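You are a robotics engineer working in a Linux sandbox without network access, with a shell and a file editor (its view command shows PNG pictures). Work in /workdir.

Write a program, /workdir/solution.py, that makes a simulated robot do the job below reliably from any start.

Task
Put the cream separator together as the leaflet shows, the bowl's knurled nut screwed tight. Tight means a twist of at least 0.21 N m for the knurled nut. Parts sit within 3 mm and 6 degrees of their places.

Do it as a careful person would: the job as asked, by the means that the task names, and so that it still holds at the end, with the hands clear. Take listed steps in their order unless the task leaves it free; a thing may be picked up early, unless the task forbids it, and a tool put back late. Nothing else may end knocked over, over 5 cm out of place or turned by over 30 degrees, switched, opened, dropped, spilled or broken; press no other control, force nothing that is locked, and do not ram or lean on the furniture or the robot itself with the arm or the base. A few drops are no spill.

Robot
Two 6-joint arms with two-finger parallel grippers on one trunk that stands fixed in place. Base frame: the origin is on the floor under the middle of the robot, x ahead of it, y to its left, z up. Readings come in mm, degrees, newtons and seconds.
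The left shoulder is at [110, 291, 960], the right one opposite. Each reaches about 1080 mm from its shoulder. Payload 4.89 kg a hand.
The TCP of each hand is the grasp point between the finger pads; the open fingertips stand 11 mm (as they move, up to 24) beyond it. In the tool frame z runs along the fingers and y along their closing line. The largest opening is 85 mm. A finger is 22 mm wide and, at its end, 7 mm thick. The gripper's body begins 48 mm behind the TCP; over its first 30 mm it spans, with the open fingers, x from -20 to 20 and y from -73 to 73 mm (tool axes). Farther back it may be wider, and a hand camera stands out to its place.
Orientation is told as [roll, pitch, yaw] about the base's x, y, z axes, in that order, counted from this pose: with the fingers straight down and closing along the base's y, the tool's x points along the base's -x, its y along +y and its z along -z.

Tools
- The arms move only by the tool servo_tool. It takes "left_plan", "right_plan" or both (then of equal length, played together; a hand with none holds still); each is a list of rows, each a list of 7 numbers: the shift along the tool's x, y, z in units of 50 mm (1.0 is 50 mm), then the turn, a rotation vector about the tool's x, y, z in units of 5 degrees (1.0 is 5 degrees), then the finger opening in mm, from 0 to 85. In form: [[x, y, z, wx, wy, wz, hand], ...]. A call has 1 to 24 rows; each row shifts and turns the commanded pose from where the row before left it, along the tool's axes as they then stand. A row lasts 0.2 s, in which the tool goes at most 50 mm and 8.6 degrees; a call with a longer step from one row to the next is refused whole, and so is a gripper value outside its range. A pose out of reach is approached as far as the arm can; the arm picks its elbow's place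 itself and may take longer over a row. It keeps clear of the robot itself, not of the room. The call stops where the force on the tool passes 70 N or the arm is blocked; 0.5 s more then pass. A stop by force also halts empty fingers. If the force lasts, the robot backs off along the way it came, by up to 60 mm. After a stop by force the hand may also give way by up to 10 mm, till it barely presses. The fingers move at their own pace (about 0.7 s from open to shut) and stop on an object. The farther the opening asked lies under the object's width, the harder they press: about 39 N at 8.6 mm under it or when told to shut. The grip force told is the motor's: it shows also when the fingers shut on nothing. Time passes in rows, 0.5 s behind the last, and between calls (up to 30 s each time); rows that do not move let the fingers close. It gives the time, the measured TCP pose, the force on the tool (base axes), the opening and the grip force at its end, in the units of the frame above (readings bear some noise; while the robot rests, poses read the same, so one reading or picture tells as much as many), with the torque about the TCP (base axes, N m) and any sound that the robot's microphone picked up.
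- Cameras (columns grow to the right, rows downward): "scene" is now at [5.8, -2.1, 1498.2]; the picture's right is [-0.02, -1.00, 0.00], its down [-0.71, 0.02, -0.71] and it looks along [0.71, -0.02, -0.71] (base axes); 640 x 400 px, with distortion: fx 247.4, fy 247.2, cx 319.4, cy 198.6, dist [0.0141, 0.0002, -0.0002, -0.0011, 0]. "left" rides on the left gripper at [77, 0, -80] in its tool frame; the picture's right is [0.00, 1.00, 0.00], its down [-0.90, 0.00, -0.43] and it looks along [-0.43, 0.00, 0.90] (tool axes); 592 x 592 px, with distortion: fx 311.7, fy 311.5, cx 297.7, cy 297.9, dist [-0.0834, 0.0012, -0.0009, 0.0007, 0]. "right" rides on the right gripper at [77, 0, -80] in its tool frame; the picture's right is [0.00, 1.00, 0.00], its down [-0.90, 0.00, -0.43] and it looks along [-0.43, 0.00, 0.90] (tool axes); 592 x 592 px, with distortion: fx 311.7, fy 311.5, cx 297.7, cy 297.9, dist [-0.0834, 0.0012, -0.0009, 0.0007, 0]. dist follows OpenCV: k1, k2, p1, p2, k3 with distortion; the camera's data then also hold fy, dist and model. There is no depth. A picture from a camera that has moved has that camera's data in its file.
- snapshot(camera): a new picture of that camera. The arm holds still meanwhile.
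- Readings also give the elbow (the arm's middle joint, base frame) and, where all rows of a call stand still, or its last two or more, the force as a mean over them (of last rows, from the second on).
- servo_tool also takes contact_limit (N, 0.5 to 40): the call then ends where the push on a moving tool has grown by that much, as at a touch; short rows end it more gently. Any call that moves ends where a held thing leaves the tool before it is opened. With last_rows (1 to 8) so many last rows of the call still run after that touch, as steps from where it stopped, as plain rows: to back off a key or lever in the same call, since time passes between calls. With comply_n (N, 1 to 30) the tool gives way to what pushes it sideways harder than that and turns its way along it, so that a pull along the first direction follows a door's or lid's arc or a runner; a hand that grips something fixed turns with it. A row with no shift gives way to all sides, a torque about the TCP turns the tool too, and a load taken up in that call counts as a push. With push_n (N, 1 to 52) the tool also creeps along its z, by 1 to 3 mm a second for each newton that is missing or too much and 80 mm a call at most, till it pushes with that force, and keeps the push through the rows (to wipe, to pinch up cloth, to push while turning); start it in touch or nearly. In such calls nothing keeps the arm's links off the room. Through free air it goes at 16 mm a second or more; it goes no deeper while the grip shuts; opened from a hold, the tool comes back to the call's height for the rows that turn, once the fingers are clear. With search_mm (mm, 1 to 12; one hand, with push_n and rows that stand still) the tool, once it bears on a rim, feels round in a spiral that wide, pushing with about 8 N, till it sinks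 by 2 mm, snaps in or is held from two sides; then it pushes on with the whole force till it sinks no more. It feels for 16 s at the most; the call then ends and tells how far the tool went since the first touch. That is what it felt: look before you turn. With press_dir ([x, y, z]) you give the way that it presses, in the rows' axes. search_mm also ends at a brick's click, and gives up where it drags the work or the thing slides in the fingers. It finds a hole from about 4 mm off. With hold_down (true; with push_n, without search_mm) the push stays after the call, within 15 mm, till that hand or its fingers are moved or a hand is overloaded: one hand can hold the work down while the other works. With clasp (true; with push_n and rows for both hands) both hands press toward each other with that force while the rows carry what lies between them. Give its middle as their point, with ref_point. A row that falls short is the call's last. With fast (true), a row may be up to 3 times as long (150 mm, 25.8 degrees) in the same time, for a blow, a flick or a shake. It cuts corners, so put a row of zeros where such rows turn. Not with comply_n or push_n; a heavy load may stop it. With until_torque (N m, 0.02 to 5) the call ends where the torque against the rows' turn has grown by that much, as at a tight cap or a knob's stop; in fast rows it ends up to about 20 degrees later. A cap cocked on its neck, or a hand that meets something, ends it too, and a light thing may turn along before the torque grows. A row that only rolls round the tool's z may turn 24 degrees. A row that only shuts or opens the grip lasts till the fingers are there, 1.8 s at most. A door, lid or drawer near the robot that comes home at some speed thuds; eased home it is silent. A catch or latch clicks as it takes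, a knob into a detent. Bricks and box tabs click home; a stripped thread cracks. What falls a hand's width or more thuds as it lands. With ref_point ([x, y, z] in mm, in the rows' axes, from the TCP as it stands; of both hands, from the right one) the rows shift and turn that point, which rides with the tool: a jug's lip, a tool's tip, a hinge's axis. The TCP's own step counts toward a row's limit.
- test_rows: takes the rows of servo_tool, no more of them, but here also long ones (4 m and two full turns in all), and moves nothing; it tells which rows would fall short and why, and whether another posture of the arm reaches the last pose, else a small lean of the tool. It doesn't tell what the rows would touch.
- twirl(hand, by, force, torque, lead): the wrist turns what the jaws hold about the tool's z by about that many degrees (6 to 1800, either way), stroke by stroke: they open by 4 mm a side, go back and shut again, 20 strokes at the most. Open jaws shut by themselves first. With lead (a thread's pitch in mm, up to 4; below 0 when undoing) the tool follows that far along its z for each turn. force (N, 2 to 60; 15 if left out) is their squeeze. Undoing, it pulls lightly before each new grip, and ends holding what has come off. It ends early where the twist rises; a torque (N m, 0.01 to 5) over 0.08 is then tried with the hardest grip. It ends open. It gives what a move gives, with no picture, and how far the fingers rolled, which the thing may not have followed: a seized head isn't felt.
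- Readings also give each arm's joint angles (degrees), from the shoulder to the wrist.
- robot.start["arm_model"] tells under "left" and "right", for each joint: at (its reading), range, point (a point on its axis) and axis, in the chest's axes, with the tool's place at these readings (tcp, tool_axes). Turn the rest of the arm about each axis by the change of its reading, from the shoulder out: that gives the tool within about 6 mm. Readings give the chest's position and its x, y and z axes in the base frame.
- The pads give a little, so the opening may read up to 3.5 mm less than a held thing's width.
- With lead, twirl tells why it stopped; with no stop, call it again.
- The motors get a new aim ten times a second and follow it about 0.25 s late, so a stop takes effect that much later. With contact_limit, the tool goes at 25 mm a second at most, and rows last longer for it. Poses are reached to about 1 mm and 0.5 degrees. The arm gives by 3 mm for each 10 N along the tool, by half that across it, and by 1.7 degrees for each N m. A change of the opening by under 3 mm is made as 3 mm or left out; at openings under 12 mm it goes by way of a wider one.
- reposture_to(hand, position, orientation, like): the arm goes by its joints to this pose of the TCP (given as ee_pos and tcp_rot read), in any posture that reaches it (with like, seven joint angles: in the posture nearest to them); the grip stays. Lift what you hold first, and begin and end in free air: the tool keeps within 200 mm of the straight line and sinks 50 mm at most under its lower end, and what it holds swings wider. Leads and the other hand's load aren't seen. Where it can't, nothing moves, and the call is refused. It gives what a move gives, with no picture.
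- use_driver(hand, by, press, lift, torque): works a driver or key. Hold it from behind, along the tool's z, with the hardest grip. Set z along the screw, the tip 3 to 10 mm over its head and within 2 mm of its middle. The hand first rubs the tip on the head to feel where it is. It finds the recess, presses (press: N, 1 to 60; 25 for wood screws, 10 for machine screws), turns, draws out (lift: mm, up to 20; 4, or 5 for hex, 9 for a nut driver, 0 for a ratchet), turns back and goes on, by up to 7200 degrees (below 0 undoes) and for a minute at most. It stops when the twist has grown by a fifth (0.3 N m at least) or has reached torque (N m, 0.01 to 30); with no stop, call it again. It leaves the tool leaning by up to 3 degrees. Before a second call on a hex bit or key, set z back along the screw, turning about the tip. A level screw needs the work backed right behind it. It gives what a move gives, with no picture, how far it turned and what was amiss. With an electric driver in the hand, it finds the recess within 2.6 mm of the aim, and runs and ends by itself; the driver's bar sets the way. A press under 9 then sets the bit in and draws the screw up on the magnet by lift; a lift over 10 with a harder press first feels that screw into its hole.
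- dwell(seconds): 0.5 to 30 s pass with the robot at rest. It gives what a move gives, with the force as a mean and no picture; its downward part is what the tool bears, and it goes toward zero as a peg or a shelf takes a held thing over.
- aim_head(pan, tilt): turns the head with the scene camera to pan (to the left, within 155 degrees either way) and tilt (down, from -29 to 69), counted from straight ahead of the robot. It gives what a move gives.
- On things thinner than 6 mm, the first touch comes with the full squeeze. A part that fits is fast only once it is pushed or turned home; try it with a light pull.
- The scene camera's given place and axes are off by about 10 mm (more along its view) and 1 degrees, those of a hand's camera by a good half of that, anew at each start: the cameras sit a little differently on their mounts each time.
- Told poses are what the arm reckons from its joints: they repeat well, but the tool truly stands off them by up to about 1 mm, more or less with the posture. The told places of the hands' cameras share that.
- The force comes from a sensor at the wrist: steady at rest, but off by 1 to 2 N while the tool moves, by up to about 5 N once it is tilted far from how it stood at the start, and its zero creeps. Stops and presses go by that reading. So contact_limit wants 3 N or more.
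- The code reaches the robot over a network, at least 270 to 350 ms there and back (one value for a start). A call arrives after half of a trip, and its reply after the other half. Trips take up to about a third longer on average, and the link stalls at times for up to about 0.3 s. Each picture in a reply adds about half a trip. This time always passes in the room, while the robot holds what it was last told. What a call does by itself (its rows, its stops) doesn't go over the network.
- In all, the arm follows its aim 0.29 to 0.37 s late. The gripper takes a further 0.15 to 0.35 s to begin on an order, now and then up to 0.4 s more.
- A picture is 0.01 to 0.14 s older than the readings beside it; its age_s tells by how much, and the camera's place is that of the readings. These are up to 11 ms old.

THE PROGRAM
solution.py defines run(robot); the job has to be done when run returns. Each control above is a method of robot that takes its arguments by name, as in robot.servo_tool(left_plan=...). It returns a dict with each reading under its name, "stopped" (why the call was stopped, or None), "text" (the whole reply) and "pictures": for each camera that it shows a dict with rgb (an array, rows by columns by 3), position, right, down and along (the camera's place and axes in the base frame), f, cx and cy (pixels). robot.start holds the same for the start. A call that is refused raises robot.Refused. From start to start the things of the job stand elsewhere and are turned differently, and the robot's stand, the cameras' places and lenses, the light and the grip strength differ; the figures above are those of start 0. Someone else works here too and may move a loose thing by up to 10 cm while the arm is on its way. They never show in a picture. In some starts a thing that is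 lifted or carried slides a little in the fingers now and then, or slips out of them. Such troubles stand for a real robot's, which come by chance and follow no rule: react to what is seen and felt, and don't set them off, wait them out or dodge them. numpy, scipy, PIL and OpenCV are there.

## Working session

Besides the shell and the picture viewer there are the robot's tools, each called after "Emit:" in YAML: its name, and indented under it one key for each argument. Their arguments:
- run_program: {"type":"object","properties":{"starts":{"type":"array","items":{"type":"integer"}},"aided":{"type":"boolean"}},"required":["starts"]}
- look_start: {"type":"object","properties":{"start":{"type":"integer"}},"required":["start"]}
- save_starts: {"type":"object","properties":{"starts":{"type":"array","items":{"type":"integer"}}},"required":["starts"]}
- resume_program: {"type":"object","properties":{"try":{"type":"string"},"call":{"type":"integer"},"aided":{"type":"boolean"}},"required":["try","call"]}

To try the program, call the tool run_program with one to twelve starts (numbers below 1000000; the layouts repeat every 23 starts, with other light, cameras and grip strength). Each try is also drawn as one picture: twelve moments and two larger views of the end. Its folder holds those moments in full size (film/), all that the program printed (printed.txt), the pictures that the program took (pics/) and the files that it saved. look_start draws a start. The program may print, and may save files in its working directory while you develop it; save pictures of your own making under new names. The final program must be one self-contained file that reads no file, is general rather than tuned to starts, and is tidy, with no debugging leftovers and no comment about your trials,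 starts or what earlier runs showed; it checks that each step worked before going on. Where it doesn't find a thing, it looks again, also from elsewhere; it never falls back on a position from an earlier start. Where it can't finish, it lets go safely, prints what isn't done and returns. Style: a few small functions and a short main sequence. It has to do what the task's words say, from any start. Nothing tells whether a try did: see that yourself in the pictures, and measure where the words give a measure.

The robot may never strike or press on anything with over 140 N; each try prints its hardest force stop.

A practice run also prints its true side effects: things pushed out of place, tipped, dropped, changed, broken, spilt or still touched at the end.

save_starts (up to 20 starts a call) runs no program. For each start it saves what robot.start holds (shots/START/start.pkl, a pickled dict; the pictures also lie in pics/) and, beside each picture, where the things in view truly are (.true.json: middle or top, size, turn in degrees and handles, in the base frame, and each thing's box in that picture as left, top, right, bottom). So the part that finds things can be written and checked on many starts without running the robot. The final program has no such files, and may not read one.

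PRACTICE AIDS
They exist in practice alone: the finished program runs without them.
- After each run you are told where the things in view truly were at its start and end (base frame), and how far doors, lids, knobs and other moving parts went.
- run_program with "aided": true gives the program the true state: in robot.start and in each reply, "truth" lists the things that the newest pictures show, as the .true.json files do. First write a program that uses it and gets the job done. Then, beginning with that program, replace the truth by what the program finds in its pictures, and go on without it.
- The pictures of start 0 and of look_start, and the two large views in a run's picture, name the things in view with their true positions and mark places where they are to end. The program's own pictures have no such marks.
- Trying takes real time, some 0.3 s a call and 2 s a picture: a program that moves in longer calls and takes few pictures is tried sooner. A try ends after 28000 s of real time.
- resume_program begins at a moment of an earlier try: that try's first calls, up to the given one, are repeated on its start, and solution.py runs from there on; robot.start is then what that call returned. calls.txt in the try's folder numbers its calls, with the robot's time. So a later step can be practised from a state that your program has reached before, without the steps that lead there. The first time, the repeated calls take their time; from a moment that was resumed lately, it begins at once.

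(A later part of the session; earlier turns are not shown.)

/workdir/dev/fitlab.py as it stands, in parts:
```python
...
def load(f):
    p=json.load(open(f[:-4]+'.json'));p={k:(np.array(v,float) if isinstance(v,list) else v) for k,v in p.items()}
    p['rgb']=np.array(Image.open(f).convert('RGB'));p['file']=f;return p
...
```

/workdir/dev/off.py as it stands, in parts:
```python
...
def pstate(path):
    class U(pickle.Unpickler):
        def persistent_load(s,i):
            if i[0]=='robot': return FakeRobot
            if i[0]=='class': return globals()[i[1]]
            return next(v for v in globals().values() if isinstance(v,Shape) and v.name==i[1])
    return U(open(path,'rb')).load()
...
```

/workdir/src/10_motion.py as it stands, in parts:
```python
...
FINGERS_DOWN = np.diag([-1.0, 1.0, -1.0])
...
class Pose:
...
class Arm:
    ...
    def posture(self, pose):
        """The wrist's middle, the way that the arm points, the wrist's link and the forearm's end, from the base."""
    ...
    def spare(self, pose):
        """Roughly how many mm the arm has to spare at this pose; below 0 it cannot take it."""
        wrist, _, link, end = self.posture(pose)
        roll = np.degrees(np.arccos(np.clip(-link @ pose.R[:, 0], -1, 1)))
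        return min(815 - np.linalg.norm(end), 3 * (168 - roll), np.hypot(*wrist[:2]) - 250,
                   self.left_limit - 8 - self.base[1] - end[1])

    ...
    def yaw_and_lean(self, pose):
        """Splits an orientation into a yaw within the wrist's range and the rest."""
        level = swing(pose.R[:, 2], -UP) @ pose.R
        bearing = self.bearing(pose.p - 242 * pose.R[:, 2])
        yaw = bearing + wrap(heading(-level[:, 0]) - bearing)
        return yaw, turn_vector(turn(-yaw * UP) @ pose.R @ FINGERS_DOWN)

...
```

```bash
cd /workdir && ls runs/021_start2 | grep -v -E "^(v0|state_)" ; cat runs/021_start2/printed.txt | head -20; sed -n 405,420p runs/021_start2/log.txt | cut -c1-330; sed -n 518,530p runs/021_start2/log.txt | cut -c1-330;  sed -n 144,156p runs/021_start6/log.txt | cut -c1-330; sed -n 82,95p runs/021_start19/log.txt | cut -c1-330
```

```text
calls.txt
film
film.png
log.txt
pics
printed.txt
solution.py
Mishap: the hand did not get through
Mishap: the cream spout does not sit right
Mishap: the hand did not get through
The separator is put together.
  #272 snap right
spot cream spout [ 942.67 -246.69  740.  ] [-0.45 -0.26  0.  ] 0.89 0.95 0.85
  pipe cream spout 170.2 -> 169.3 0.28
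  #273 servo r t820.7 [943.6, -306.7, 842.0] [-0.1, 0.1, 0.2] F[0.3, 0.2, 1.1] M[-0.02, 0.05, 0.0] w16.8 g0.1   
  #274 servo r t824.2 [942.8, -306.6, 799.5] [-0.1, 0.1, 0.2] F[-0.1, 0.2, 0.0] M[-0.03, -0.01, 0.01] w16.8 g0.2 {'contact_limit': 5}  
  #275 servo r t826.2 [942.8, -306.6, 799.6] [0.0, 0.1, 0.2] F[0.2, -0.2, 0.5] M[0.03, 0.01, 0.0] w3.2 g20.5   
  #276 servo r t828.8 [942.9, -306.5, 829.8] [-0.1, 0.1, 0.2] F[0.2, 0.4, -0.6] M[-0.09, 0.03, -0.02] w3.2 g20.6   
  #277 snap right
hold cream spout [ 1.03 -1.56  0.19] [-0.58 -0.48 -0.49] 0.64 0.93 0.5
  #278 servo r t832.6 [890.7, -234.0, 997.1] [0.0, 0.2, 28.1] F[0.3, 0.5, 0.1] M[-0.05, 0.02, -0.01] w0.0 g19.7  stopped in row 10 (right hand): the held thing left the tool; the commanded pose is now the measured one ['heard: thud']
MISHAP the hand did not get through
  #279 servo l t834.3 [499.8, 475.2, 1100.5] [0.0, 0.0, -0.2] F[0.1, -1.6, -0.6] M[0.17, 0.0, 0.0] w85.2 g0.0   
  #280 servo r t837.2 [885.8, -234.8, 1057.3] [0.1, 0.2, 28.1] F[0.3, 0.3, 0.2] M[-0.04, 0.06, -0.02] w0.0 g19.4   
  #281 servo r t839.7 [885.8, -234.8, 1057.3] [0.1, 0.2, 28.1] F[0.2, 0.5, 0.4] M[-0.05, 0.04, -0.02] w85.2 g0.1   
  #282 servo r t843.5 [500.0, -480.5, 1060.2] [0.0, -0.1, 0.1] F[0.5, 0.9, 0.3] M[-0.11, 0.08, 0.0] w85.2 g0.1   
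  #283 servo l t845.8 [659.9, 453.9, 1059.8] [0.1, 0.0, -0.2] F[-0.3, -1.1, 0.5] M[0.1, -0.04, -0.01] w85.2 g0.0   
  #349 snap right
spot float chamber [ 758.92 -468.54  740.  ] [0.06 0.31 0.  ] 0.93 1.0 1.0
  #350 servo r t1018.2 [759.0, -468.0, 834.1] [-0.1, -0.1, 0.0] F[-0.1, 0.1, 0.3] M[0.01, 0.0, 0.0] w76.0 g0.0   
  #351 servo r t1022.2 [758.6, -468.8, 779.0] [-0.1, -0.1, 0.0] F[-0.1, 0.5, 0.3] M[-0.05, 0.01, 0.01] w76.0 g0.1 {'contact_limit': 5}  
  #352 servo r t1024.5 [758.6, -468.8, 779.2] [0.0, -0.1, 0.0] F[0.2, 0.7, 0.4] M[-0.08, 0.01, 0.02] w59.2 g25.1   
  #353 servo r t1026.9 [758.8, -468.6, 809.5] [-0.1, -0.1, 0.0] F[0.0, -0.2, -0.6] M[0.04, 0.02, -0.02] w59.2 g25.1   
  #354 snap right
hold float chamber [-0.11 -0.01  0.04] [ 0.01  0.05 -0.  ] 0.87 1.0 0.6
  #355 servo r t1030.9 [754.1, -246.5, 982.7] [0.0, 0.3, 15.7] F[0.2, -0.2, 0.4] M[0.05, 0.01, 0.01] w46.8 g0.1  stopped in row 11 (right hand): the held thing left the tool; the commanded pose is now the measured one ['heard: thud']
MISHAP the hand did not get through
  #356 servo l t1032.5 [501.6, 475.2, 1100.3] [0.0, -0.1, -0.4] F[0.4, -0.5, 0.0] M[0.04, 0.01, 0.01] w85.2 g0.1   
  #357 servo r t1035.2 [754.0, -246.8, 1042.7] [0.1, 0.2, 15.6] F[-0.4, -0.1, 0.0] M[0.04, -0.04, -0.01] w46.8 g0.1   
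  #358 servo r t1037.5 [754.0, -246.8, 1042.6] [0.1, 0.2, 15.6] F[-0.2, 0.3, -0.1] M[-0.02, -0.01, -0.02] w84.8 g0.0   
  #89 servo r t238.0 [686.1, 149.6, 826.9] [0.1, 0.1, 40.0] F[0.1, 0.4, -0.3] M[-0.06, 0.0, 0.02] w85.2 g0.1   
  #90 snap right
spot cone disc [685.85 149.71 762.  ] [0.1  0.03 0.  ] 0.89 0.83 1.0
  #91 servo r t241.6 [686.0, 149.6, 827.0] [0.1, 0.1, 40.0] F[0.2, 0.3, 0.0] M[-0.05, 0.02, 0.02] w68.0 g0.0   
  #92 servo r t245.5 [685.9, 149.6, 778.1] [0.1, 0.1, 40.0] F[0.2, 0.1, 0.1] M[-0.02, 0.0, 0.0] w68.0 g0.0 {'contact_limit': 5}  
  #93 servo r t247.9 [686.0, 149.6, 778.5] [-0.1, -0.2, 40.0] F[0.6, 0.7, 1.0] M[-0.05, 0.08, 0.0] w55.6 g36.3   
  #94 servo r t250.6 [686.0, 149.5, 808.6] [-0.1, -0.1, 40.0] F[0.8, 0.4, -1.2] M[-0.06, 0.1, -0.03] w55.6 g36.9   
  #95 snap right
hold cone disc [0.35 0.4  0.  ] [ 0.14 -0.52 -0.  ] 0.81 1.0 0.7
  #96 servo r t255.3 [743.8, 12.7, 960.9] [0.0, 0.2, 30.9] F[0.5, 0.7, -0.1] M[-0.12, 0.07, -0.01] w44.0 g0.1  stopped in row 10 (right hand): the held thing left the tool; the commanded pose is now the measured one ['heard: thud']
MISHAP the hand did not get through
  #97 servo l t257.2 [499.9, 479.8, 1100.0] [0.0, 0.0, 0.0] F[-0.3, -0.5, -0.1] M[0.08, -0.06, 0.0] w85.2 g0.0   
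  #98 servo r t260.2 [743.7, 12.8, 1020.5] [-0.2, 0.2, 31.0] F[0.4, 0.0, -0.7] M[-0.01, 0.05, -0.01] w44.4 g0.1   
spot bowl base [662.34 489.55 740.  ] [ 0.24 -0.12  0.  ] 0.82 0.86 1.0
  #38 servo l t123.2 [661.3, 488.9, 874.7] [-0.2, 0.1, 10.1] F[-0.2, 0.6, -0.2] M[-0.1, -0.04, 0.01] w38.0 g0.0   
  #39 servo l t127.3 [662.4, 490.1, 812.6] [-0.2, 0.1, 10.1] F[0.6, -0.1, 0.3] M[0.01, 0.08, 0.03] w38.0 g0.1 {'contact_limit': 5}  
  #40 servo l t128.7 [662.3, 489.0, 811.3] [0.3, 0.1, 10.1] F[-0.1, -0.2, 0.9] M[0.03, -0.03, 0.02] w38.0 g0.0 {'contact_limit': 8}  
  #41 servo l t130.2 [662.4, 489.9, 812.4] [-0.2, 0.1, 9.6] F[0.5, 0.3, 0.3] M[-0.03, 0.07, 0.02] w38.0 g0.0 {'contact_limit': 8}  
  #42 servo l t132.4 [662.4, 489.7, 812.3] [-0.1, 0.1, 9.7] F[-0.1, 0.5, 0.4] M[-0.04, 0.01, 0.02] w17.5 g41.3   
  #43 servo l t134.8 [661.9, 489.5, 842.1] [-0.1, 0.1, 9.7] F[0.2, 0.0, -2.7] M[0.0, 0.02, -0.01] w17.5 g42.0   
  #44 snap left
hold bowl base [ 0.41  0.12 -0.25] [ 0.28 -1.32  0.  ] 0.85 1.0 0.61
  #45 servo l t138.8 [711.1, 222.3, 948.1] [-0.1, 0.7, -12.0] F[0.1, 0.8, 0.2] M[-0.11, 0.02, 0.0] w5.9 g0.0  stopped in row 12 (left hand): the held thing left the tool; the commanded pose is now the measured one 
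MISHAP the hand did not get through
  #46 servo l t141.5 [710.9, 222.5, 1007.7] [0.0, 0.7, -12.0] F[-0.8, 0.1, -0.4] M[-0.02, -0.12, -0.01] w5.9 g0.1   
  #47 servo l t143.9 [710.8, 222.7, 1008.3] [-0.1, 0.7, -12.0] F[-0.5, 0.1, 0.0] M[-0.01, -0.08, -0.01] w85.1 g0.0   
  #48 servo r t145.5 [501.1, -479.8, 1100.6] [-0.2, 0.1, 0.2] F[-0.6, -0.3, -0.5] M[0.03, -0.06, 0.0] w85.1 g0.1   
```

```bash
cd /workdir && sed -n 555,572p runs/021_start18/log.txt | cut -c1-300; sed -n 442,470p runs/021_start7/log.txt | cut -c1-300; grep -E "^ *(370|371) " runs/021_start18/calls.txt | cut -c1-400; head -3 runs/021_start18/calls.txt | cut -c1-300
```

```text
  #370 servo l t1030.4 [856.7, 311.6, 1192.8] [0.2, 32.7, -102.0] F[-1.4, -1.1, -0.7] M[0.14, -0.18, -0.11] w38.0 g30.8   
  #371 servo l t1033.7 [761.8, 372.2, 1116.1] [29.2, -3.1, -82.5] F[0.1, -1.5, 0.0] M[0.18, -0.02, 0.11] w38.0 g31.0   
MISHAP the hand did not get through
  #372 servo l t1039.4 [956.2, 310.9, 796.9] [0.6, 34.8, -103.9] F[-1.6, -1.1, -0.2] M[0.1, -0.21, -0.1] w38.0 g30.5   
  #373 snap left
hold tap peg [-0.65 -0.   -0.23] [-0.13 -0.01  0.41] 0.98 0.72 0.88
  #374 servo l t1045.2 [953.1, 310.5, 765.6] [0.1, 34.9, -104.8] F[-1.3, -1.4, 0.6] M[0.19, -0.21, -0.09] w38.0 g30.7 {'contact_limit': 3} stopped in row 21 (left hand): the force on the tool changed by as much as was asked; the commanded pose now l 
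  #375 servo l t1047.3 [953.0, 310.4, 765.6] [0.1, 34.9, -104.7] F[-1.8, -1.4, -0.1] M[0.14, -0.24, -0.13] w48.0 g0.0   
  #376 servo l t1049.2 [953.2, 310.5, 781.1] [0.1, 34.9, -104.7] F[-1.4, -1.5, -1.1] M[0.23, -0.21, -0.1] w48.0 g0.0   
  #377 servo l t1050.7 [953.3, 310.6, 811.0] [0.1, 34.9, -104.7] F[-1.6, -1.3, -1.3] M[0.24, -0.23, -0.11] w84.8 g0.0   
  #378 servo l t1052.4 [953.2, 310.5, 810.8] [0.1, 34.9, -104.7] F[-1.7, -1.6, -0.9] M[0.23, -0.24, -0.11] w84.8 g0.0   
  #379 snap left
spot tap peg [983.04 425.36 746.06] [-0.17  0.18  0.  ] 0.61 0.85 1.0
  #380 servo l t1055.7 [953.4, 310.7, 871.2] [0.1, 34.9, -104.7] F[-1.5, -1.3, -1.1] M[0.21, -0.21, -0.1] w84.8 g0.0   
  #381 servo l t1057.5 [953.4, 310.7, 871.1] [0.1, 34.9, -104.7] F[-1.5, -1.4, -1.0] M[0.23, -0.21, -0.1] w84.8 g0.0   
  #382 servo r t1059.2 [499.7, -479.7, 1116.7] [-0.3, -0.2, 0.1] F[0.0, 0.4, 0.5] M[-0.05, -0.02, -0.01] w85.2 g0.0   
plan tap peg left -104.25989232817338 [ 0. 35. -0.] -> -0.3640875863913351 [  0.   -54.41   0.  ] [800.52  -0.24 967.  ] 20
  #383 servo l t1061.3 [953.3, 310.6, 807.4] [0.1, 34.9, -104.2] F[-1.6, -1.4, -0.2] M[0.16, -0.22, -0.1] w84.8 g0.0   
plan tap peg left 99.01839531688144 [ 0. 15.  0.] -> -4.749308226692506e-07 [-0. 15. -0.] [909.99 520.   746.06] 29
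  #293 servo r t919.2 [499.9, -479.5, 1099.8] [0.2, 0.0, 0.2] F[0.4, 0.3, -0.3] M[-0.06, 0.08, 0.01] w85.1 g0.1   
  #294 servo l t925.0 [979.1, 266.7, 810.1] [-0.1, 15.1, 99.0] F[-0.1, 0.5, -0.7] M[-0.08, -0.03, 0.01] w84.9 g0.2   
  #295 snap left
spot tap peg [975.11 286.95 746.06] [ 0.1  -0.02 -0.  ] 0.72 0.9 1.0
  #296 servo l t928.7 [979.3, 266.9, 810.6] [-0.2, 15.1, 99.0] F[-0.1, 0.3, -0.5] M[-0.06, -0.03, 0.0] w20.5 g0.1   
  #297 servo l t932.7 [978.2, 267.8, 767.1] [-0.2, 15.1, 99.0] F[-0.4, 0.4, -0.8] M[-0.07, -0.08, 0.02] w20.5 g0.1 {'contact_limit': 5}  
  #298 servo l t935.0 [978.3, 267.9, 767.3] [-0.2, 15.1, 98.5] F[-0.2, 0.1, -0.9] M[-0.04, -0.07, 0.03] w12.0 g23.4   
  #299 servo l t937.7 [978.1, 268.0, 797.1] [-0.2, 15.0, 98.5] F[-0.6, 0.0, -1.7] M[-0.03, -0.12, 0.02] w12.0 g23.7   
  #300 snap left
hold tap peg [-0.28  0.08 -0.17] [-0.51 -0.   -0.18] 0.9 0.82 0.73
  #301 servo l t942.3 [919.8, 393.8, 910.8] [-0.4, 14.8, 49.5] F[-0.3, -0.2, -0.9] M[0.04, -0.05, 0.0] w12.0 g23.6   
MISHAP the hand did not get through
  #302 servo l t948.3 [978.8, 267.8, 796.5] [-0.1, 14.5, 98.4] F[-0.8, 0.1, -1.1] M[-0.03, -0.12, 0.03] w12.0 g23.8   
  #303 snap left
hold tap peg [-0.05  0.23 -0.15] [-0.03  0.02 -0.02] 0.9 0.79 0.73
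  #304 servo l t954.4 [978.2, 267.0, 767.5] [-0.6, 14.6, 98.8] F[-0.5, -0.3, 0.0] M[-0.02, -0.07, 0.04] w12.0 g24.3 {'contact_limit': 3} stopped in row 20 (left hand): the force on the tool changed by as much as was asked; the commanded pose now l 
  #305 servo l t956.7 [978.2, 267.0, 767.5] [-0.6, 14.6, 98.7] F[-0.3, -0.3, -0.8] M[0.01, -0.06, 0.03] w20.7 g0.1   
  #306 servo l t958.7 [978.3, 266.9, 783.4] [-0.6, 14.6, 98.7] F[-0.3, 0.3, -1.3] M[-0.08, -0.05, 0.0] w20.7 g0.2   
  #307 servo l t961.1 [978.5, 266.7, 813.0] [-0.8, 14.6, 98.7] F[-0.5, 0.2, -1.8] M[-0.07, -0.08, 0.02] w84.9 g0.1   
  #308 servo l t962.9 [978.5, 266.7, 813.0] [-0.8, 14.6, 98.7] F[-0.5, 0.4, -1.7] M[-0.1, -0.09, 0.02] w84.9 g0.2   
  #309 snap left
spot tap peg [975.1  285.98 746.06] [-0.01 -0.97 -0.  ] 0.7 0.82 1.0
  #310 servo l t966.9 [973.3, 267.6, 873.7] [-0.8, 14.6, 98.7] F[-0.4, 0.2, -1.8] M[-0.08, -0.08, -0.01] w84.9 g0.1   
  #311 servo l t968.7 [973.3, 267.6, 873.6] [-0.8, 14.6, 98.7] F[-0.1, 0.4, -1.8] M[-0.11, -0.04, -0.02] w84.9 g0.1   
  #312 servo r t970.7 [499.9, -479.7, 1099.8] [0.2, 0.0, 0.2] F[0.4, 0.1, -0.6] M[-0.03, 0.07, 0.02] w85.1 g0.0   
plan tap peg left 99.1986645751877 [ 0. 15. -0.] -> -1.383614679717482e-06 [-0. 15. -0.] [909.99 520.   746.06] 29
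  #313 servo l t975.4 [977.6, 266.9, 808.2] [0.3, 15.0, 99.5] F[-0.2, 0.1, -0.6] M[-0.02, -0.05, 0.02] w84.9 g0.1   
  #314 snap left
370 1030.4 s servo_tool
371 1033.7 s servo_tool
1 3.9 s servo_tool
2 6.4 s servo_tool
3 6.8 s snapshot
```

```bash
cd /workdir/dev && ls ../runs/021_start7/state_* ../runs/021_start18/state_* | tr '\n' ' ' | sed 's|../runs/||g'; cat > t_path.py <<'E'
from off import *
arms,bench,n=pstate(sorted(glob.glob('../runs/021_start7/state_*'))[-9])
a=arms[0]
print(a.left_limit)
def P(p,r): return Pose(np.array(p,float),Rotation.from_euler('xyz',r,degrees=True).as_matrix()@FINGERS_DOWN)
for p,r in(([919.8,393.8,910.8],[-0.4,14.8,49.5]),([761.8,372.2,1116.1],[29.2,-3.1,-82.5]),([856.7,311.6,1192.8],[0.2,32.7,-102.0])):
    q=P(p,r);w,ah,l,e=a.posture(q);print(a.spare(q),np.linalg.norm(e),np.degrees(np.arccos(-l@q.R[:,0])),a.base+e,a.yaw_and_lean(q))
E
python3 t_path.py; python3 - <<'E'
import pickle
for f in('021_start7/v0300','021_start18/v0373'):
    side,meta,png,last=pickle.load(open(f'/workdir/runs/{f}.pkl','rb'));print(last['text'])
E
```

```text
021_start18/state_0035.pkl 021_start18/state_0052.pkl 021_start18/state_0070.pkl 021_start18/state_0088.pkl 021_start18/state_0109.pkl 021_start18/state_0126.pkl 021_start18/state_0143.pkl 021_start18/state_0160.pkl 021_start18/state_0177.pkl 021_start18/state_0195.pkl 021_start18/state_0220.pkl 021_start18/state_0240.pkl 021_start18/state_0260.pkl 021_start18/state_0285.pkl 021_start18/state_0306.pkl 021_start18/state_0326.pkl 021_start18/state_0345.pkl 021_start18/state_0361.pkl 021_start7/state_0035.pkl 021_start7/state_0054.pkl 021_start7/state_0071.pkl 021_start7/state_0090.pkl 021_start7/state_0109.pkl 021_start7/state_0126.pkl 021_start7/state_0143.pkl 021_start7/state_0160.pkl 021_start7/state_0177.pkl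 021_start7/state_0194.pkl 021_start7/state_0217.pkl 021_start7/state_0235.pkl 021_start7/state_0292.pkl 021_start7/state_0327.pkl 021_start7/state_0347.pkl 021_start7/state_0367.pkl 021_start7/state_0383.pkl 021_start7/state_0405.pkl 021_start7/state_0422.pkl 021_start7/state_0441.pkl 668.0
-1.7752693630626482 816.7752693630626 38.62703112328517 [ 838.87  556.9  1164.3 ] (np.float64(49.551951136930654), array([-0.39, 14.8 , -0.  ]))
171.6029664034587 578.1961841643147 89.05050933092187 [ 537.87  488.4  1278.24] (np.float64(-81.69232681501505), array([29.17, -3.24,  0.  ]))
-1.1193257046844565 816.1193257046845 95.49159432722199 [ 747.14  329.76 1390.98] (np.float64(-102.05867365286362), array([ 0.18, 32.7 ,  0.  ]))
time: 937.7
left_ee_pos: [978.1, 268.0, 797.1]
left_tcp_rot: [-0.2, 15.0, 98.5]
left_force: [-0.6, 0.0, -1.7]
left_moment: [-0.03, -0.12, 0.02]
left_grip_width: 12.0
left_gripper_force: 23.7
left_joint angles: [-2.8, 76.0, 0.0, 19.1, 96.8, 75.1, 96.0]
left_elbow: [471.9, 433.1, 1062.9]
right_ee_pos: [499.9, -479.7, 1099.8]
right_tcp_rot: [0.2, 0.0, 0.2]
right_force: [0.4, 0.4, -0.2]
right_moment: [-0.06, 0.08, 0.02]
right_grip_width: 85.1
right_gripper_force: 0.0
right_joint angles: [-25.4, -9.0, 0.0, 104.5, 95.4, 89.8, -25.6]
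right_elbow: [2.9, -385.0, 1380.2]
left joints allow a turn about the tool's z of: [270.0, -70.0]
chest position: [-0.0, 0.2, 959.9]
chest axes: [[1.0, 0.0, 0.0], [0.0, 1.0, 0.0], [0.0, 0.0, 1.0]]
head pan, tilt: [-1.7, 43.7]
time: 1039.4
left_ee_pos: [956.2, 310.9, 796.9]
left_tcp_rot: [0.6, 34.8, -103.9]
left_force: [-1.6, -1.1, -0.2]
left_moment: [0.1, -0.21, -0.1]
left_grip_width: 38.0
left_gripper_force: 30.5
left_joint angles: [7.1, 72.6, 0.0, 32.4, 110.4, 124.4, -98.7]
left_elbow: [460.9, 363.0, 1087.1]
right_ee_pos: [499.7, -479.8, 1116.7]
right_tcp_rot: [-0.3, -0.2, 0.1]
right_force: [-0.2, 0.4, 0.2]
right_moment: [-0.03, -0.06, -0.01]
right_grip_width: 85.2
right_gripper_force: 0.0
right_joint angles: [-25.2, -9.4, 0.0, 102.5, 93.4, 90.2, -25.3]
right_elbow: [-0.1, -383.9, 1379.0]
left joints allow a turn about the tool's z of: [70.0, -270.0]
chest position: [-0.0, 0.1, 960.0]
chest axes: [[1.0, 0.0, 0.0], [0.0, 1.0, 0.0], [0.0, 0.0, 1.0]]
head pan, tilt: [1.2, 42.9]
```

```bash
cd /workdir && for s in 1 2 3 5 7 8 12 15 18; do echo "== $s"; grep -E "^(hold|put|sits|  guide|  pipe|spot|MISHAP).*" runs/021_start$s/log.txt | awk '/spot skim/{f=1} f' | grep -v "^spot" | grep -E "^(sits|MISHAP|put)" | cut -c1-130 | head -16; done
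```

```text
== 1
put skim milk spout [749.67 100.24 817.67] over seat 0.3 short -4 [1.  0.2 0.5]
sits skim milk spout [0.05 0.45 0.47] [-0.01 -0.03  0.01] 0.2 0.89 0.92 0.95
put cream spout [750.06 100.13 873.88] over seat 1.0 short -4 [ 0.1 -0.3 -0.1]
sits cream spout [ 0.17 -0.09  0.41] [ 0.01 -0.   -0.  ] 1.0 0.8 0.96 0.9
put float chamber [749.78  99.67 915.97] over seat -0.0 short -4 [ 0.2 -0.5 -0.1]
sits float chamber [-0.45 -0.27  0.04] [-0.04  0.05 -0.  ] 0 0.92 1.0 1.0
put float [751.18  99.69 927.18] over seat 0.2 short -4 [ 1.  -0.6 -1.1]
sits float [ 0.69 -0.89 -0.37] [0.37 1.55 0.  ] 0 0.64 1.0 0.42
put milk tank [749.91 101.1  950.57] over seat -0.5 short -4 [ 0.8 -0.2 -2.4]
sits milk tank [-0.38  0.79  0.06] [-0.08  0.01  0.  ] 0 0.92 1.0 0.94
put tap peg [750.07 101.44 966.94] over seat -0.1 short -4 [ 1.  -1.3  1.4]
sits tap peg [-0.    0.41 -0.28] [-0.17  0.26 -0.85] -0.8 0.69 0.57 1.0
== 2
put skim milk spout [750.63 -49.53 816.54] over seat -0.6 short -4 [0.4 0.6 1.3]
sits skim milk spout [-0.02  0.23  0.14] [-0.01 -0.13 -0.  ] -0.3 0.92 0.91 0.95
MISHAP the hand did not get through
put cream spout [750.49 -50.13 876.85] over seat 4.0 short -4 [ 0.4 -0.2  1.5]
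put cream spout [750.08 -47.51 874.16] over seat 1.4 short -4 [-0.4  0.   3. ]
sits cream spout [0.12 2.11 0.37] [-0.16  0.   -0.01] 10.1 0.85 0.95 0.85
MISHAP the cream spout does not sit right
put cream spout [749.65 -48.72 874.17] over seat 1.1 short -4 [ 1.4 -0.5  0. ]
sits cream spout [0.16 1.4  0.08] [-0.25 -0.2  -0.  ] 1.9 0.78 0.9 0.81
MISHAP the hand did not get through
put float chamber [750.17 -48.69 916.04] over seat 0.0 short -4 [0.1 0.2 1.1]
sits float chamber [-0.29 -0.51  0.31] [-0.   -0.04  0.19] 0 0.91 1.0 1.0
put float [750.18 -49.77 926.9 ] over seat -0.1 short -4 [ 0.  -0.3  0.6]
sits float [ 0.31 -0.87 -1.03] [-0.56  0.88  0.  ] 0 0.77 1.0 0.79
put milk tank [750.42 -47.6  950.49] over seat -0.4 short -4 [-0.3 -0.1 -0.6]
sits milk tank [-0.06  0.95  0.07] [-0.13 -0.02  0.01] 0 0.95 1.0 0.88
== 3
put skim milk spout [799.69 -50.06 817.01] over seat -0.3 short -4 [-0.6 -0.2  0.6]
sits skim milk spout [-0.16  0.21  0.56] [ 0.01 -0.05  0.06] 0.4 0.92 0.91 0.94
MISHAP the cream spout is not seen in the hand
put cream spout [800.55 -49.93 872.9 ] over seat -0.1 short -4 [-1.4 -0.5  0.8]
sits cream spout [0.4  0.07 0.18] [-0.11 -0.1  -0.  ] -4.8 0.78 0.63 0.96
MISHAP the cream spout does not sit right
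put cream spout [799.62 -50.4  874.08] over seat 0.9 short -4 [-1.3 -0.5  1.3]
sits cream spout [ 0.02 -0.27  0.33] [-0.06 -0.15 -0.  ] 1.8 0.77 0.96 0.9
put float chamber [799.51 -50.49 916.14] over seat 0.1 short -4 [-1.2  0.2 -0.1]
sits float chamber [-0.12 -0.01  0.15] [-0.01  0.02 -0.  ] 0 0.87 1.0 1.0
put float [799.87 -50.96 927.02] over seat 0.0 short -4 [0.6 0.4 0.6]
sits float [-0.36  0.55  0.18] [ 0.36 -0.05 -0.01] 0 0.58 0.88 0.55
put milk tank [799.56 -50.76 950.42] over seat -0.6 short -4 [-1.6 -0.3 -2. ]
sits milk tank [-0.26 -0.28  0.09] [-0.09 -0.11  0.02] 0 0.88 1.0 0.88
put tap peg [798.52 -51.08 966.65] over seat -0.5 short -4 [-0.7  0.4  0.4]
sits tap peg [-0.3  -0.49 -0.67] [-0.17 -0.47 -0.07] -0.1 0.68 0.6 1.0
== 5
put skim milk spout [749.3  -50.48 817.09] over seat -0.1 short -4 [ 0.7 -0.1  1.1]
sits skim milk spout [-0.49 -0.1   0.11] [ 0.07 -0.11 -0.  ] -0.3 0.93 0.91 0.93
MISHAP the cream spout is not in the hand
put cream spout [749.09 -50.12 873.74] over seat 0.3 short -4 [ 0.   0.1 -0.1]
sits cream spout [-0.25  0.76 -0.02] [ 0.1  0.2 -0. ] -0.2 0.85 0.74 0.9
put float chamber [749.85 -50.12 916.06] over seat 0.1 short -4 [ 0.2  0.4 -0.7]
sits float chamber [ 0.91 -0.72  0.1 ] [-0.03  0.05 -0.  ] 0 0.93 1.0 1.0
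put float [750.46 -49.63 926.83] over seat -0.2 short -4 [-0.8 -0.3  0.2]
sits float [ 0.1   0.34 -0.42] [-0.49  1.08  0.  ] 0 0.69 0.8 0.64
put milk tank [750.78 -50.   950.75] over seat -0.3 short -4 [ 0.8  0.1 -2.1]
sits milk tank [0.27 0.09 0.04] [-0.13  0.01 -0.23] 0 0.95 1.0 0.92
put tap peg [750.98 -50.5  967.58] over seat 0.5 short -4 [ 3.4 -1.6  0.3]
sits tap peg [-0.15 -0.22  0.82] [0.3  0.48 0.57] 0.6 0.73 0.65 1.0
== 7
put skim milk spout [800.74  49.9  816.53] over seat -0.8 short -4 [0.6 0.3 0.5]
sits skim milk spout [0.1  0.44 0.36] [-0.05  0.09 -0.  ] 3.3 0.92 0.91 0.93
put cream spout [800.58  50.09 874.29] over seat 1.2 short -4 [0.2 0.1 1.1]
sits cream spout [1.   0.34 0.36] [ 0.09 -0.01  0.01] 0.7 0.84 0.95 0.88
put float chamber [801.11  49.69 915.97] over seat -0.0 short -4 [-0.1  0.7  0.5]
sits float chamber [-0.08 -0.79 -0.07] [-0.13  0.08  0.03] 0 0.84 1.0 1.0
put float [800.2   49.   926.55] over seat -0.5 short -4 [-0.7 -0.2 -0.9]
sits float [-0.85 -0.41 -1.08] [ 1.73 -0.08 -0.  ] 0 0.64 1.0 0.76
put milk tank [800.87  49.09 950.69] over seat -0.8 short -4 [-0.1  0.6 -1.5]
sits milk tank [-0.05 -0.62 -0.05] [-0.04 -0.1  -0.06] 0 0.9 1.0 0.9
put tap peg [801.14  50.12 967.18] over seat 0.1 short -4 [-1.8 -0.9 -3.3]
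sits tap peg [-0.13  0.03 -0.32] [-0.33  0.03 -0.95] -1.0 0.68 0.6 1.0
== 8
put skim milk spout [750.43 -99.55 816.95] over seat -0.2 short -4 [-0.3  0.2  1.1]
sits skim milk spout [-0.08  0.22 -0.06] [ 0.05 -0.03  0.01] -0.4 0.93 0.96 0.97
put cream spout [750.17 -99.65 873.79] over seat 0.5 short -4 [-0.3  0.3  1.2]
sits cream spout [0.11 0.22 0.38] [ 0.07 -0.01 -0.  ] -2.1 0.81 0.95 0.9
put float chamber [750.92 -99.3  915.95] over seat -0.1 short -4 [ 0.2 -0.1  1.1]
sits float chamber [ 0.54  0.06 -0.3 ] [-0.01 -0.01 -0.04] 0 0.91 1.0 1.0
put float [751.25 -99.46 926.31] over seat -0.7 short -4 [0.1 0.1 0.4]
sits float [ 0.32  0.12 -1.13] [-0.43  0.84 -0.  ] 0 0.72 1.0 0.72
put milk tank [ 750.05 -100.1   950.74] over seat -0.1 short -4 [ 0.5  0.2 -1.6]
sits milk tank [-0.96 -0.71  0.24] [-0.03 -0.03  0.64] 0 0.89 1.0 0.95
put tap peg [750.87 -98.75 967.46] over seat 0.4 short -4 [-0.3 -1.2  1.1]
sits tap peg [-0.06  0.84  0.35] [-0.24  0.37  0.5 ] 0.5 0.68 0.57 0.99
== 12
put skim milk spout [800.78 -99.7  816.72] over seat -0.4 short -4 [-0.4 -0.1  0.3]
sits skim milk spout [ 0.05 -0.1   0.32] [0.01 0.01 0.  ] -0.1 0.91 0.92 0.93
put cream spout [800.   -99.91 874.53] over seat 1.4 short -4 [-0.4 -1.   0.9]
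sits cream spout [0.11 0.13 0.26] [ 0.03 -0.27 -0.  ] -4.1 0.82 1.0 0.85
put float chamber [ 800.66 -100.39  916.21] over seat 0.2 short -4 [-1.1  0.3  0.3]
sits float chamber [ 0.45 -0.53  0.13] [-0.01  0.04  0.04] 0 0.89 1.0 1.0
put float [801.42 -99.59 927.3 ] over seat 0.3 short -4 [-2.4  0.5  1.6]
sits float [-0.28 -0.16 -1.2 ] [-0.57  0.67 -0.  ] 0 0.69 1.0 0.48
put milk tank [800.67 -99.15 950.86] over seat -0.1 short -4 [-0.5 -1.  -1.4]
sits milk tank [-0.07  1.06  0.18] [-0.09 -0.03  0.02] 0 0.95 1.0 0.87
put tap peg [801.59 -98.8  967.82] over seat 0.8 short -4 [-3.   2.4  3.4]
sits tap peg [-0.01  0.57  0.56] [0.13 0.49 0.55] 0.6 0.69 0.55 0.99
== 15
put skim milk spout [749.66  50.22 817.21] over seat 0.1 short -4 [ 1.1 -0.5  0.9]
sits skim milk spout [-0.22  0.75  0.8 ] [-0.05  0.04  0.  ] 0.3 0.94 0.91 0.95
put cream spout [750.44  50.78 874.35] over seat 1.0 short -4 [ 1.5 -1.2  1.6]
sits cream spout [0.66 0.75 0.54] [-0.03 -0.19 -0.02] -2.1 0.84 0.91 0.84
put float chamber [750.29  50.07 915.92] over seat -0.1 short -4 [ 1.4 -0.3  1.2]
sits float chamber [-0.45 -0.57  0.04] [ 0.01 -0.03 -0.01] 0 0.92 1.0 1.0
put float [749.76  49.1  927.  ] over seat -0.0 short -4 [ 2.  -0.1  1.1]
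sits float [ 0.6 -1.1 -3.2] [-0.69  1.28 -0.  ] 0 0.53 0.86 0.56
MISHAP the float does not sit right
MISHAP there is no way to take the float
MISHAP there is no way to take the float
MISHAP there is no way to take the float
MISHAP there is no way to take the float
MISHAP there is no way to take the float
MISHAP there is no way to take the float
== 18
put skim milk spout [801.14  -0.15 817.85] over seat 0.5 short -4 [-0.1  1.2  0. ]
sits skim milk spout [ 0.65 -0.95  0.44] [ 0.08  0.05 -0.  ] 1.2 0.94 0.96 0.96
put cream spout [800.34   0.31 874.46] over seat 1.4 short -4 [0.  0.6 0.9]
sits cream spout [0.01 0.63 0.29] [-0.04 -0.07  0.  ] 2.9 0.82 1.0 0.9
put float chamber [800.34  -0.34 915.9 ] over seat -0.1 short -4 [-0.8  0.6  1.5]
sits float chamber [-0.71  0.08 -0.04] [-0.01  0.04 -0.02] 0 0.87 1.0 1.0
put float [799.74   0.33 926.63] over seat -0.4 short -4 [-0.3  0.4  0.8]
sits float [-0.65  0.16  0.08] [-0.46  0.65 -0.  ] 0 0.73 1.0 0.74
put milk tank [800.97   0.03 951.02] over seat -0.4 short -4 [ 0.1  0.1 -1.5]
sits milk tank [ 0.25 -0.33  0.23] [-0.05 -0.04  0.  ] 0 0.96 1.0 0.91
MISHAP the hand did not get through
MISHAP the hand did not get through
MISHAP the hand did not get through
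MISHAP the hand did not get through
MISHAP the hand did not get through
MISHAP the tap peg did not come up
```

```bash
cd /workdir && for s in 7 1; do echo "== $s"; awk '/^put knurled/{f=1} /=== tighten/{f=0} f' runs/021_start$s/log.txt | grep -v "snap" | sed -E 's/M\[[^]]*\]//; s/the commanded pose.*//' | cut -c1-330 | head -62; done
```

```text
== 7
put knurled nut [799.73  50.42 913.76] over seat 1.0 short -4 [-0.1 -1.2  0.5]
  #231 servo l t584.4 [800.3, 50.3, 938.3] [-0.4, 1.9, -29.3] F[-0.3, -1.0, 0.0]  w45.3 g0.1   
  #232 servo l t586.5 [800.3, 50.4, 950.1] [-0.4, 1.9, -29.2] F[-0.3, -0.9, -1.0]  w45.3 g0.0   
  #233 servo l t588.2 [800.5, 50.4, 979.8] [-0.7, 2.3, -29.3] F[-0.2, -0.6, -1.1]  w85.1 g0.0   
  #234 servo l t590.1 [800.5, 50.4, 980.0] [-0.7, 2.3, -29.3] F[-0.2, -0.4, -0.8]  w85.1 g0.0   
sits knurled nut [-0.38 -0.11  0.18] [-0.2  -0.59 -0.  ] 0 0.79 1.0 1.0
=== install knurled nut state at call 235
  #236 servo l t596.1 [500.5, 480.0, 1100.6] [0.1, -0.3, -0.1] F[0.1, -0.9, -0.3]  w85.1 g0.0   
tighten right 32.419230375187524 [ -0. -58.  -0.]
  #237 servo r t601.6 [747.3, 16.5, 883.0] [0.0, -58.0, 32.3] F[-1.7, 0.7, -0.6]  w85.1 g0.2   
  #238 servo r t606.1 [794.7, 46.3, 849.3] [0.0, -58.0, 32.3] F[-2.2, 1.4, -0.7]  w85.1 g0.0 {'contact_limit': 5}  
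  #239 servo r t608.5 [794.7, 46.3, 849.3] [-0.1, -58.0, 32.4] F[-2.0, 1.4, -0.4]  w68.1 g24.0   
  #240 servo l t614.0 [799.7, 49.2, 958.4] [-0.1, -0.1, -26.4] F[-0.3, -0.4, -0.4]  w47.1 g0.1   
nut [799.66  49.39 913.  ] [-0.38 -0.5   0.  ] 0.78 False
  #242 servo l t617.8 [799.6, 49.1, 939.0] [-0.1, 0.0, -27.0] F[-0.2, -0.9, -0.5]  w47.1 g0.0 {'contact_limit': 6}  
  #243 twirl l t675.7 [799.5, 49.6, 935.9] [0.3, 0.5, -147.1] F[0.1, -0.4, -0.6]  w47.1 g0.0 {'hand': 'left', 'by': 840, 'lead': 1.5, 'torque': 0.35}  ['fingers rolled: 840.0', 'strokes: 6']
nut [799.41  49.49 910.1 ] [-0.55  0.36 -0.  ] 0.7 False
  #245 servo l t681.9 [799.1, 49.6, 938.7] [0.1, 0.0, -26.7] F[-0.3, -0.3, -1.0]  w47.1 g0.1 {'contact_limit': 6}  
  #246 servo l t683.5 [800.2, 49.5, 939.7] [0.1, 0.0, -26.8] F[0.1, -0.6, -1.5]  w47.1 g0.1 {'contact_limit': 8}  
  #247 servo l t685.2 [799.2, 49.7, 939.9] [-0.4, -0.2, -26.3] F[0.3, -0.9, -1.0]  w47.1 g0.1 {'contact_limit': 8}  
  #248 twirl l t742.7 [799.6, 49.2, 936.7] [-1.0, -0.1, -145.9] F[0.1, -0.6, -0.9]  w47.1 g0.1 {'hand': 'left', 'by': 840, 'lead': 1.5, 'torque': 0.35}  ['fingers rolled: 840.0', 'strokes: 6']
nut [799.39  49.4  906.69] [0.83 0.8  0.  ] 0.72 False
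  #250 servo l t748.8 [799.3, 49.0, 939.9] [-0.1, -0.1, -26.6] F[-0.1, -1.2, -1.2]  w47.1 g0.0 {'contact_limit': 6}  
  #251 twirl l t784.8 [798.4, 51.3, 941.6] [-0.4, -0.1, 13.3] F[0.0, -0.5, -0.8]  w0.0 g19.1 {'hand': 'left', 'by': 840, 'lead': 1.5, 'torque': 0.35} the grip shut on nothing ['fingers rolled: 320.0', 'strokes: 3']
nut [799.66  49.39 915.  ] [0. 0. 0.] 0 False
  #253 servo l t788.9 [799.2, 49.9, 938.8] [0.0, 0.0, -26.8] F[0.1, -0.6, -0.7]  w48.1 g0.2 {'contact_limit': 6}  
  #254 servo l t790.6 [799.1, 48.9, 939.8] [0.0, 0.0, -26.2] F[-0.4, -0.6, -1.2]  w48.1 g0.0 {'contact_limit': 8}  
  #255 servo l t792.3 [800.3, 48.7, 939.7] [0.0, 0.0, -26.8] F[-0.3, -0.4, -1.2]  w48.1 g0.0 {'contact_limit': 8}  
  #256 servo l t793.9 [799.6, 49.8, 939.0] [0.0, 0.0, -26.7] F[0.0, -0.3, -1.1]  w48.1 g0.1 {'contact_limit': 8}  
  #257 twirl l t796.7 [799.4, 49.8, 941.9] [0.0, 0.0, -26.7] F[0.3, -0.5, -0.8]  w0.0 g18.0 {'hand': 'left', 'by': 840, 'lead': 1.5, 'torque': 0.35} the grip shut on nothing ['fingers rolled: 0.0', 'strokes: 0']
nut [799.66  49.39 915.  ] [0. 0. 0.] 0 False
  #259 servo l t800.1 [799.4, 49.6, 939.2] [0.0, -0.1, -26.8] F[-0.1, -0.6, -0.7]  w48.1 g0.1 {'contact_limit': 6}  
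  #260 twirl l t803.9 [799.8, 50.5, 941.8] [0.0, -0.2, -26.8] F[-0.4, -0.7, -0.9]  w0.0 g18.5 {'hand': 'left', 'by': 840, 'lead': 1.5, 'torque': 0.35} the jaws are shut, and hold nothing ['fingers rolled: 0.0', 'strokes: 0']
nut [799.66  49.39 915.  ] [0. 0. 0.] 0 False
  #262 servo l t806.9 [798.8, 48.9, 941.8] [-0.1, 0.1, -26.5] F[0.3, -0.8, -1.4]  w47.6 g0.0 {'contact_limit': 6} stopped in row 2 (left hand): the force on the tool changed by as much as was asked; 
  #263 servo l t808.7 [799.9, 49.1, 939.4] [-0.2, 0.1, -26.5] F[0.3, -0.1, -1.0]  w47.6 g0.0 {'contact_limit': 8}  
  #264 twirl l t812.4 [799.9, 50.2, 941.6] [-0.1, 0.1, -26.5] F[0.3, -0.6, -0.7]  w0.0 g19.1 {'hand': 'left', 'by': 840, 'lead': 1.5, 'torque': 0.35} the jaws are shut, and hold nothing ['fingers rolled: 0.0', 'strokes: 0']
nut [799.66  49.39 915.  ] [0. 0. 0.] 0 False
  #266 servo l t815.3 [799.6, 49.9, 939.3] [-0.1, 0.0, -26.5] F[0.1, -0.6, -1.2]  w47.6 g0.0 {'contact_limit': 6}  
  #267 twirl l t818.7 [800.0, 50.4, 941.4] [-0.1, -0.1, -26.5] F[0.4, -0.7, -1.1]  w0.0 g18.7 {'hand': 'left', 'by': 840, 'lead': 1.5, 'torque': 0.35} the jaws are shut, and hold nothing ['fingers rolled: 0.0', 'strokes: 0']
nut [799.45  49.03 915.8 ] [ 0.11  0.56 -0.  ] 0.5 False
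  #269 servo l t821.4 [798.9, 49.4, 939.8] [0.0, -0.1, -26.5] F[-0.1, -0.5, -1.1]  w48.1 g0.0 {'contact_limit': 6}  
  #270 servo l t823.0 [800.1, 49.3, 938.7] [0.0, -0.1, -26.5] F[-0.1, -0.3, -1.3]  w48.1 g0.0 {'contact_limit': 8}  
  #271 twirl l t826.4 [799.4, 48.4, 942.3] [0.4, 0.1, -27.0] F[0.0, -0.5, -1.1]  w0.0 g19.5 {'hand': 'left', 'by': 840, 'lead': 1.5, 'torque': 0.35} the jaws are shut, and hold nothing ['fingers rolled: 0.0', 'strokes: 0']
  #272 servo l t831.6 [499.1, 479.8, 1098.7] [-0.2, -0.1, 0.0] F[0.2, -1.4, -1.1]  w47.1 g0.0   
  #273 servo r t833.9 [794.8, 46.4, 849.1] [0.0, -58.1, 32.3] F[-1.8, 1.1, -0.9]  w85.1 g0.0   
  #274 servo r t837.0 [748.5, 16.7, 883.4] [0.0, -58.1, 32.3] F[-1.4, 1.6, -1.4]  w85.1 g0.0   
  #275 servo r t839.1 [719.6, -1.2, 944.4] [0.0, -58.1, 32.3] F[-1.4, 1.2, -1.8]  w85.1 g0.0   
MISHAP the nut does not come tight
  #276 servo l t841.6 [499.4, 479.7, 1098.7] [-0.2, 0.0, 0.0] F[0.0, -1.6, -0.4]  w85.1 g0.0   
  #277 servo r t844.6 [719.6, -0.8, 1004.9] [0.0, -58.1, 32.3] F[-1.5, 1.0, -1.5]  w85.1 g0.2   
  #278 servo r t846.5 [719.6, -0.8, 1004.8] [0.0, -58.1, 32.3] F[-1.7, 0.5, -1.5]  w85.1 g0.1   
tighten right 32.419230375187524 [ -0. -58.  -0.]
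  #279 servo r t849.6 [747.9, 16.8, 883.7] [0.0, -58.1, 32.3] F[-1.9, 1.4, -0.8]  w85.1 g0.1   
  #280 servo r t854.0 [795.0, 46.9, 848.4] [0.0, -58.1, 32.3] F[-1.8, 0.9, -1.2]  w85.1 g0.1 {'contact_limit': 5}  
  #281 servo r t855.7 [794.3, 46.0, 849.2] [-0.2, -57.6, 32.7] F[-1.7, 0.9, -1.4]  w85.1 g0.1 {'contact_limit': 8}  
  #282 servo r t857.4 [794.6, 46.3, 849.4] [0.0, -58.1, 32.6] F[-1.6, 0.9, -1.6]  w85.1 g0.0 {'contact_limit': 8}  
  #283 servo r t859.6 [794.6, 46.3, 849.5] [-0.2, -58.1, 32.7] F[-1.6, 1.1, -1.3]  w68.1 g23.8   
  #284 servo l t865.1 [800.2, 50.7, 958.3] [-0.2, 0.1, -26.5] F[-0.3, -0.2, -0.6]  w47.1 g0.1   
nut [799.77  49.62 904.79] [ 1.69  3.3  -0.  ] 0.63 False
  #286 servo l t869.3 [800.2, 49.9, 931.2] [-0.2, 0.1, -26.5] F[-0.6, -0.3, -0.7]  w47.1 g0.0 {'contact_limit': 6}  
  #287 twirl l t897.3 [799.7, 50.0, 930.9] [0.1, 0.1, -37.8] F[-0.2, -0.8, -1.2]  w48.1 g0.1 {'hand': 'left', 'by': 840, 'lead': 1.5, 'torque': 0.35} the twist at the wrist rose to the torque asked for ['fingers rolled: 159.0', 'strokes: 4']
== 1
put knurled nut [750.77 100.07 912.98] over seat 0.2 short -4 [-0.3  0.6  0.9]
  #227 servo l t527.3 [747.3, 101.3, 939.7] [-0.3, -10.3, -21.7] F[-0.7, 0.7, 0.7]  w46.0 g0.0   
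  #228 servo l t529.1 [747.0, 101.4, 951.5] [-0.3, -10.3, -21.7] F[-0.1, 1.0, 0.2]  w46.0 g0.0   
  #229 servo l t530.4 [747.1, 101.5, 981.7] [-0.3, -10.3, -21.7] F[0.4, -0.1, 0.3]  w84.8 g0.0   
  #230 servo l t531.9 [747.0, 101.6, 981.5] [-0.3, -10.3, -21.7] F[0.1, -0.1, -0.1]  w84.8 g0.0   
sits knurled nut [ 0.22  0.26 -0.37] [-0.64 -0.34 -0.  ] 0 0.84 1.0 1.0
=== install knurled nut state at call 231
  #232 servo l t537.0 [498.3, 478.9, 1099.4] [-0.3, 0.1, 0.3] F[-0.4, 0.7, 0.2]  w84.8 g0.0   
tighten right 37.008244456361695 [  0. -58.   0.]
  #233 servo r t542.2 [701.9, 63.1, 883.2] [-0.1, -58.0, 36.9] F[0.9, -1.1, -1.7]  w85.3 g0.1   
  #234 servo r t546.2 [744.7, 96.8, 850.0] [-0.1, -58.0, 36.9] F[0.5, -0.6, -1.7]  w85.3 g0.0 {'contact_limit': 5}  
  #235 servo r t547.5 [745.2, 95.7, 848.8] [-0.1, -58.0, 37.4] F[0.7, -0.8, -1.5]  w85.3 g0.0 {'contact_limit': 8}  
  #236 servo r t548.9 [744.8, 96.2, 848.8] [-0.1, -58.0, 37.0] F[0.3, -0.4, -2.0]  w85.3 g0.1 {'contact_limit': 8}  
  #237 servo r t550.9 [745.0, 96.0, 849.0] [-0.2, -58.0, 37.0] F[1.3, -1.5, -1.9]  w67.6 g23.6   
  #238 servo l t555.7 [749.3, 99.3, 958.5] [0.4, 0.0, -25.0] F[0.3, 0.4, 0.1]  w48.1 g0.1   
nut [750.36  99.74 912.27] [-0.69 -0.7   0.  ] 0.84 False
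  #240 servo l t558.5 [750.5, 100.5, 938.2] [-0.1, -0.2, -25.0] F[0.1, 0.2, 0.8]  w48.1 g0.1 {'contact_limit': 6}  
  #241 servo l t559.9 [750.8, 99.3, 938.7] [-0.3, 0.2, -25.0] F[-0.1, 0.8, -0.5]  w48.1 g0.0 {'contact_limit': 8}  
  #242 servo l t561.3 [750.3, 100.1, 938.2] [0.4, 0.0, -24.5] F[-0.7, 0.7, 0.3]  w48.1 g0.0 {'contact_limit': 8}  
  #243 twirl l t618.2 [749.8, 100.1, 935.6] [-0.1, -0.1, -144.3] F[-0.2, 0.3, 0.9]  w47.2 g0.2 {'hand': 'left', 'by': 840, 'lead': 1.5, 'torque': 0.35}  ['fingers rolled: 840.0', 'strokes: 6']
nut [750.82  99.68 905.13] [-0.31 -0.39 -0.  ] 0.15 False
  #245 servo l t623.5 [750.2, 99.7, 939.3] [0.5, 0.0, -25.0] F[-0.7, 0.7, -0.3]  w47.2 g0.2 {'contact_limit': 6}  
  #246 twirl l t679.3 [749.5, 100.3, 935.3] [0.7, -0.1, -144.8] F[0.5, 0.8, 0.6]  w47.2 g0.0 {'hand': 'left', 'by': 840, 'lead': 1.5, 'torque': 0.35}  ['fingers rolled: 840.0', 'strokes: 6']
nut [749.38 100.02 906.56] [0.83 1.24 0.  ] 0.65 False
  #248 servo l t684.5 [750.0, 99.6, 938.3] [0.1, 0.0, -24.8] F[-0.2, 0.1, 0.1]  w47.2 g0.1 {'contact_limit': 6}  
  #249 twirl l t734.5 [749.6, 99.9, 936.3] [-0.5, 0.2, -112.0] F[-0.3, 0.2, 0.1]  w46.8 g0.0 {'hand': 'left', 'by': 840, 'lead': 1.5, 'torque': 0.35} the twist at the wrist rose to the torque asked for ['fingers rolled: 446.0', 'strokes: 6']
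nut [749.35  99.74 904.68] [1.72 1.88 0.  ] 0.68 True
  #251 servo l t740.5 [499.0, 479.9, 1098.9] [0.0, -0.2, 0.0] F[0.2, -0.3, 0.0]  w46.8 g0.2   
  #252 servo r t742.5 [744.7, 96.3, 849.0] [-0.2, -58.0, 37.0] F[0.9, -1.2, -2.5]  w85.3 g0.1   
  #253 servo r t745.4 [700.5, 63.1, 883.1] [-0.2, -58.0, 37.0] F[1.1, -1.0, -2.4]  w85.3 g0.0   
  #254 servo r t747.1 [673.5, 42.2, 944.7] [0.2, -57.9, 36.7] F[0.7, -0.7, -2.5]  w85.3 g0.2   
```

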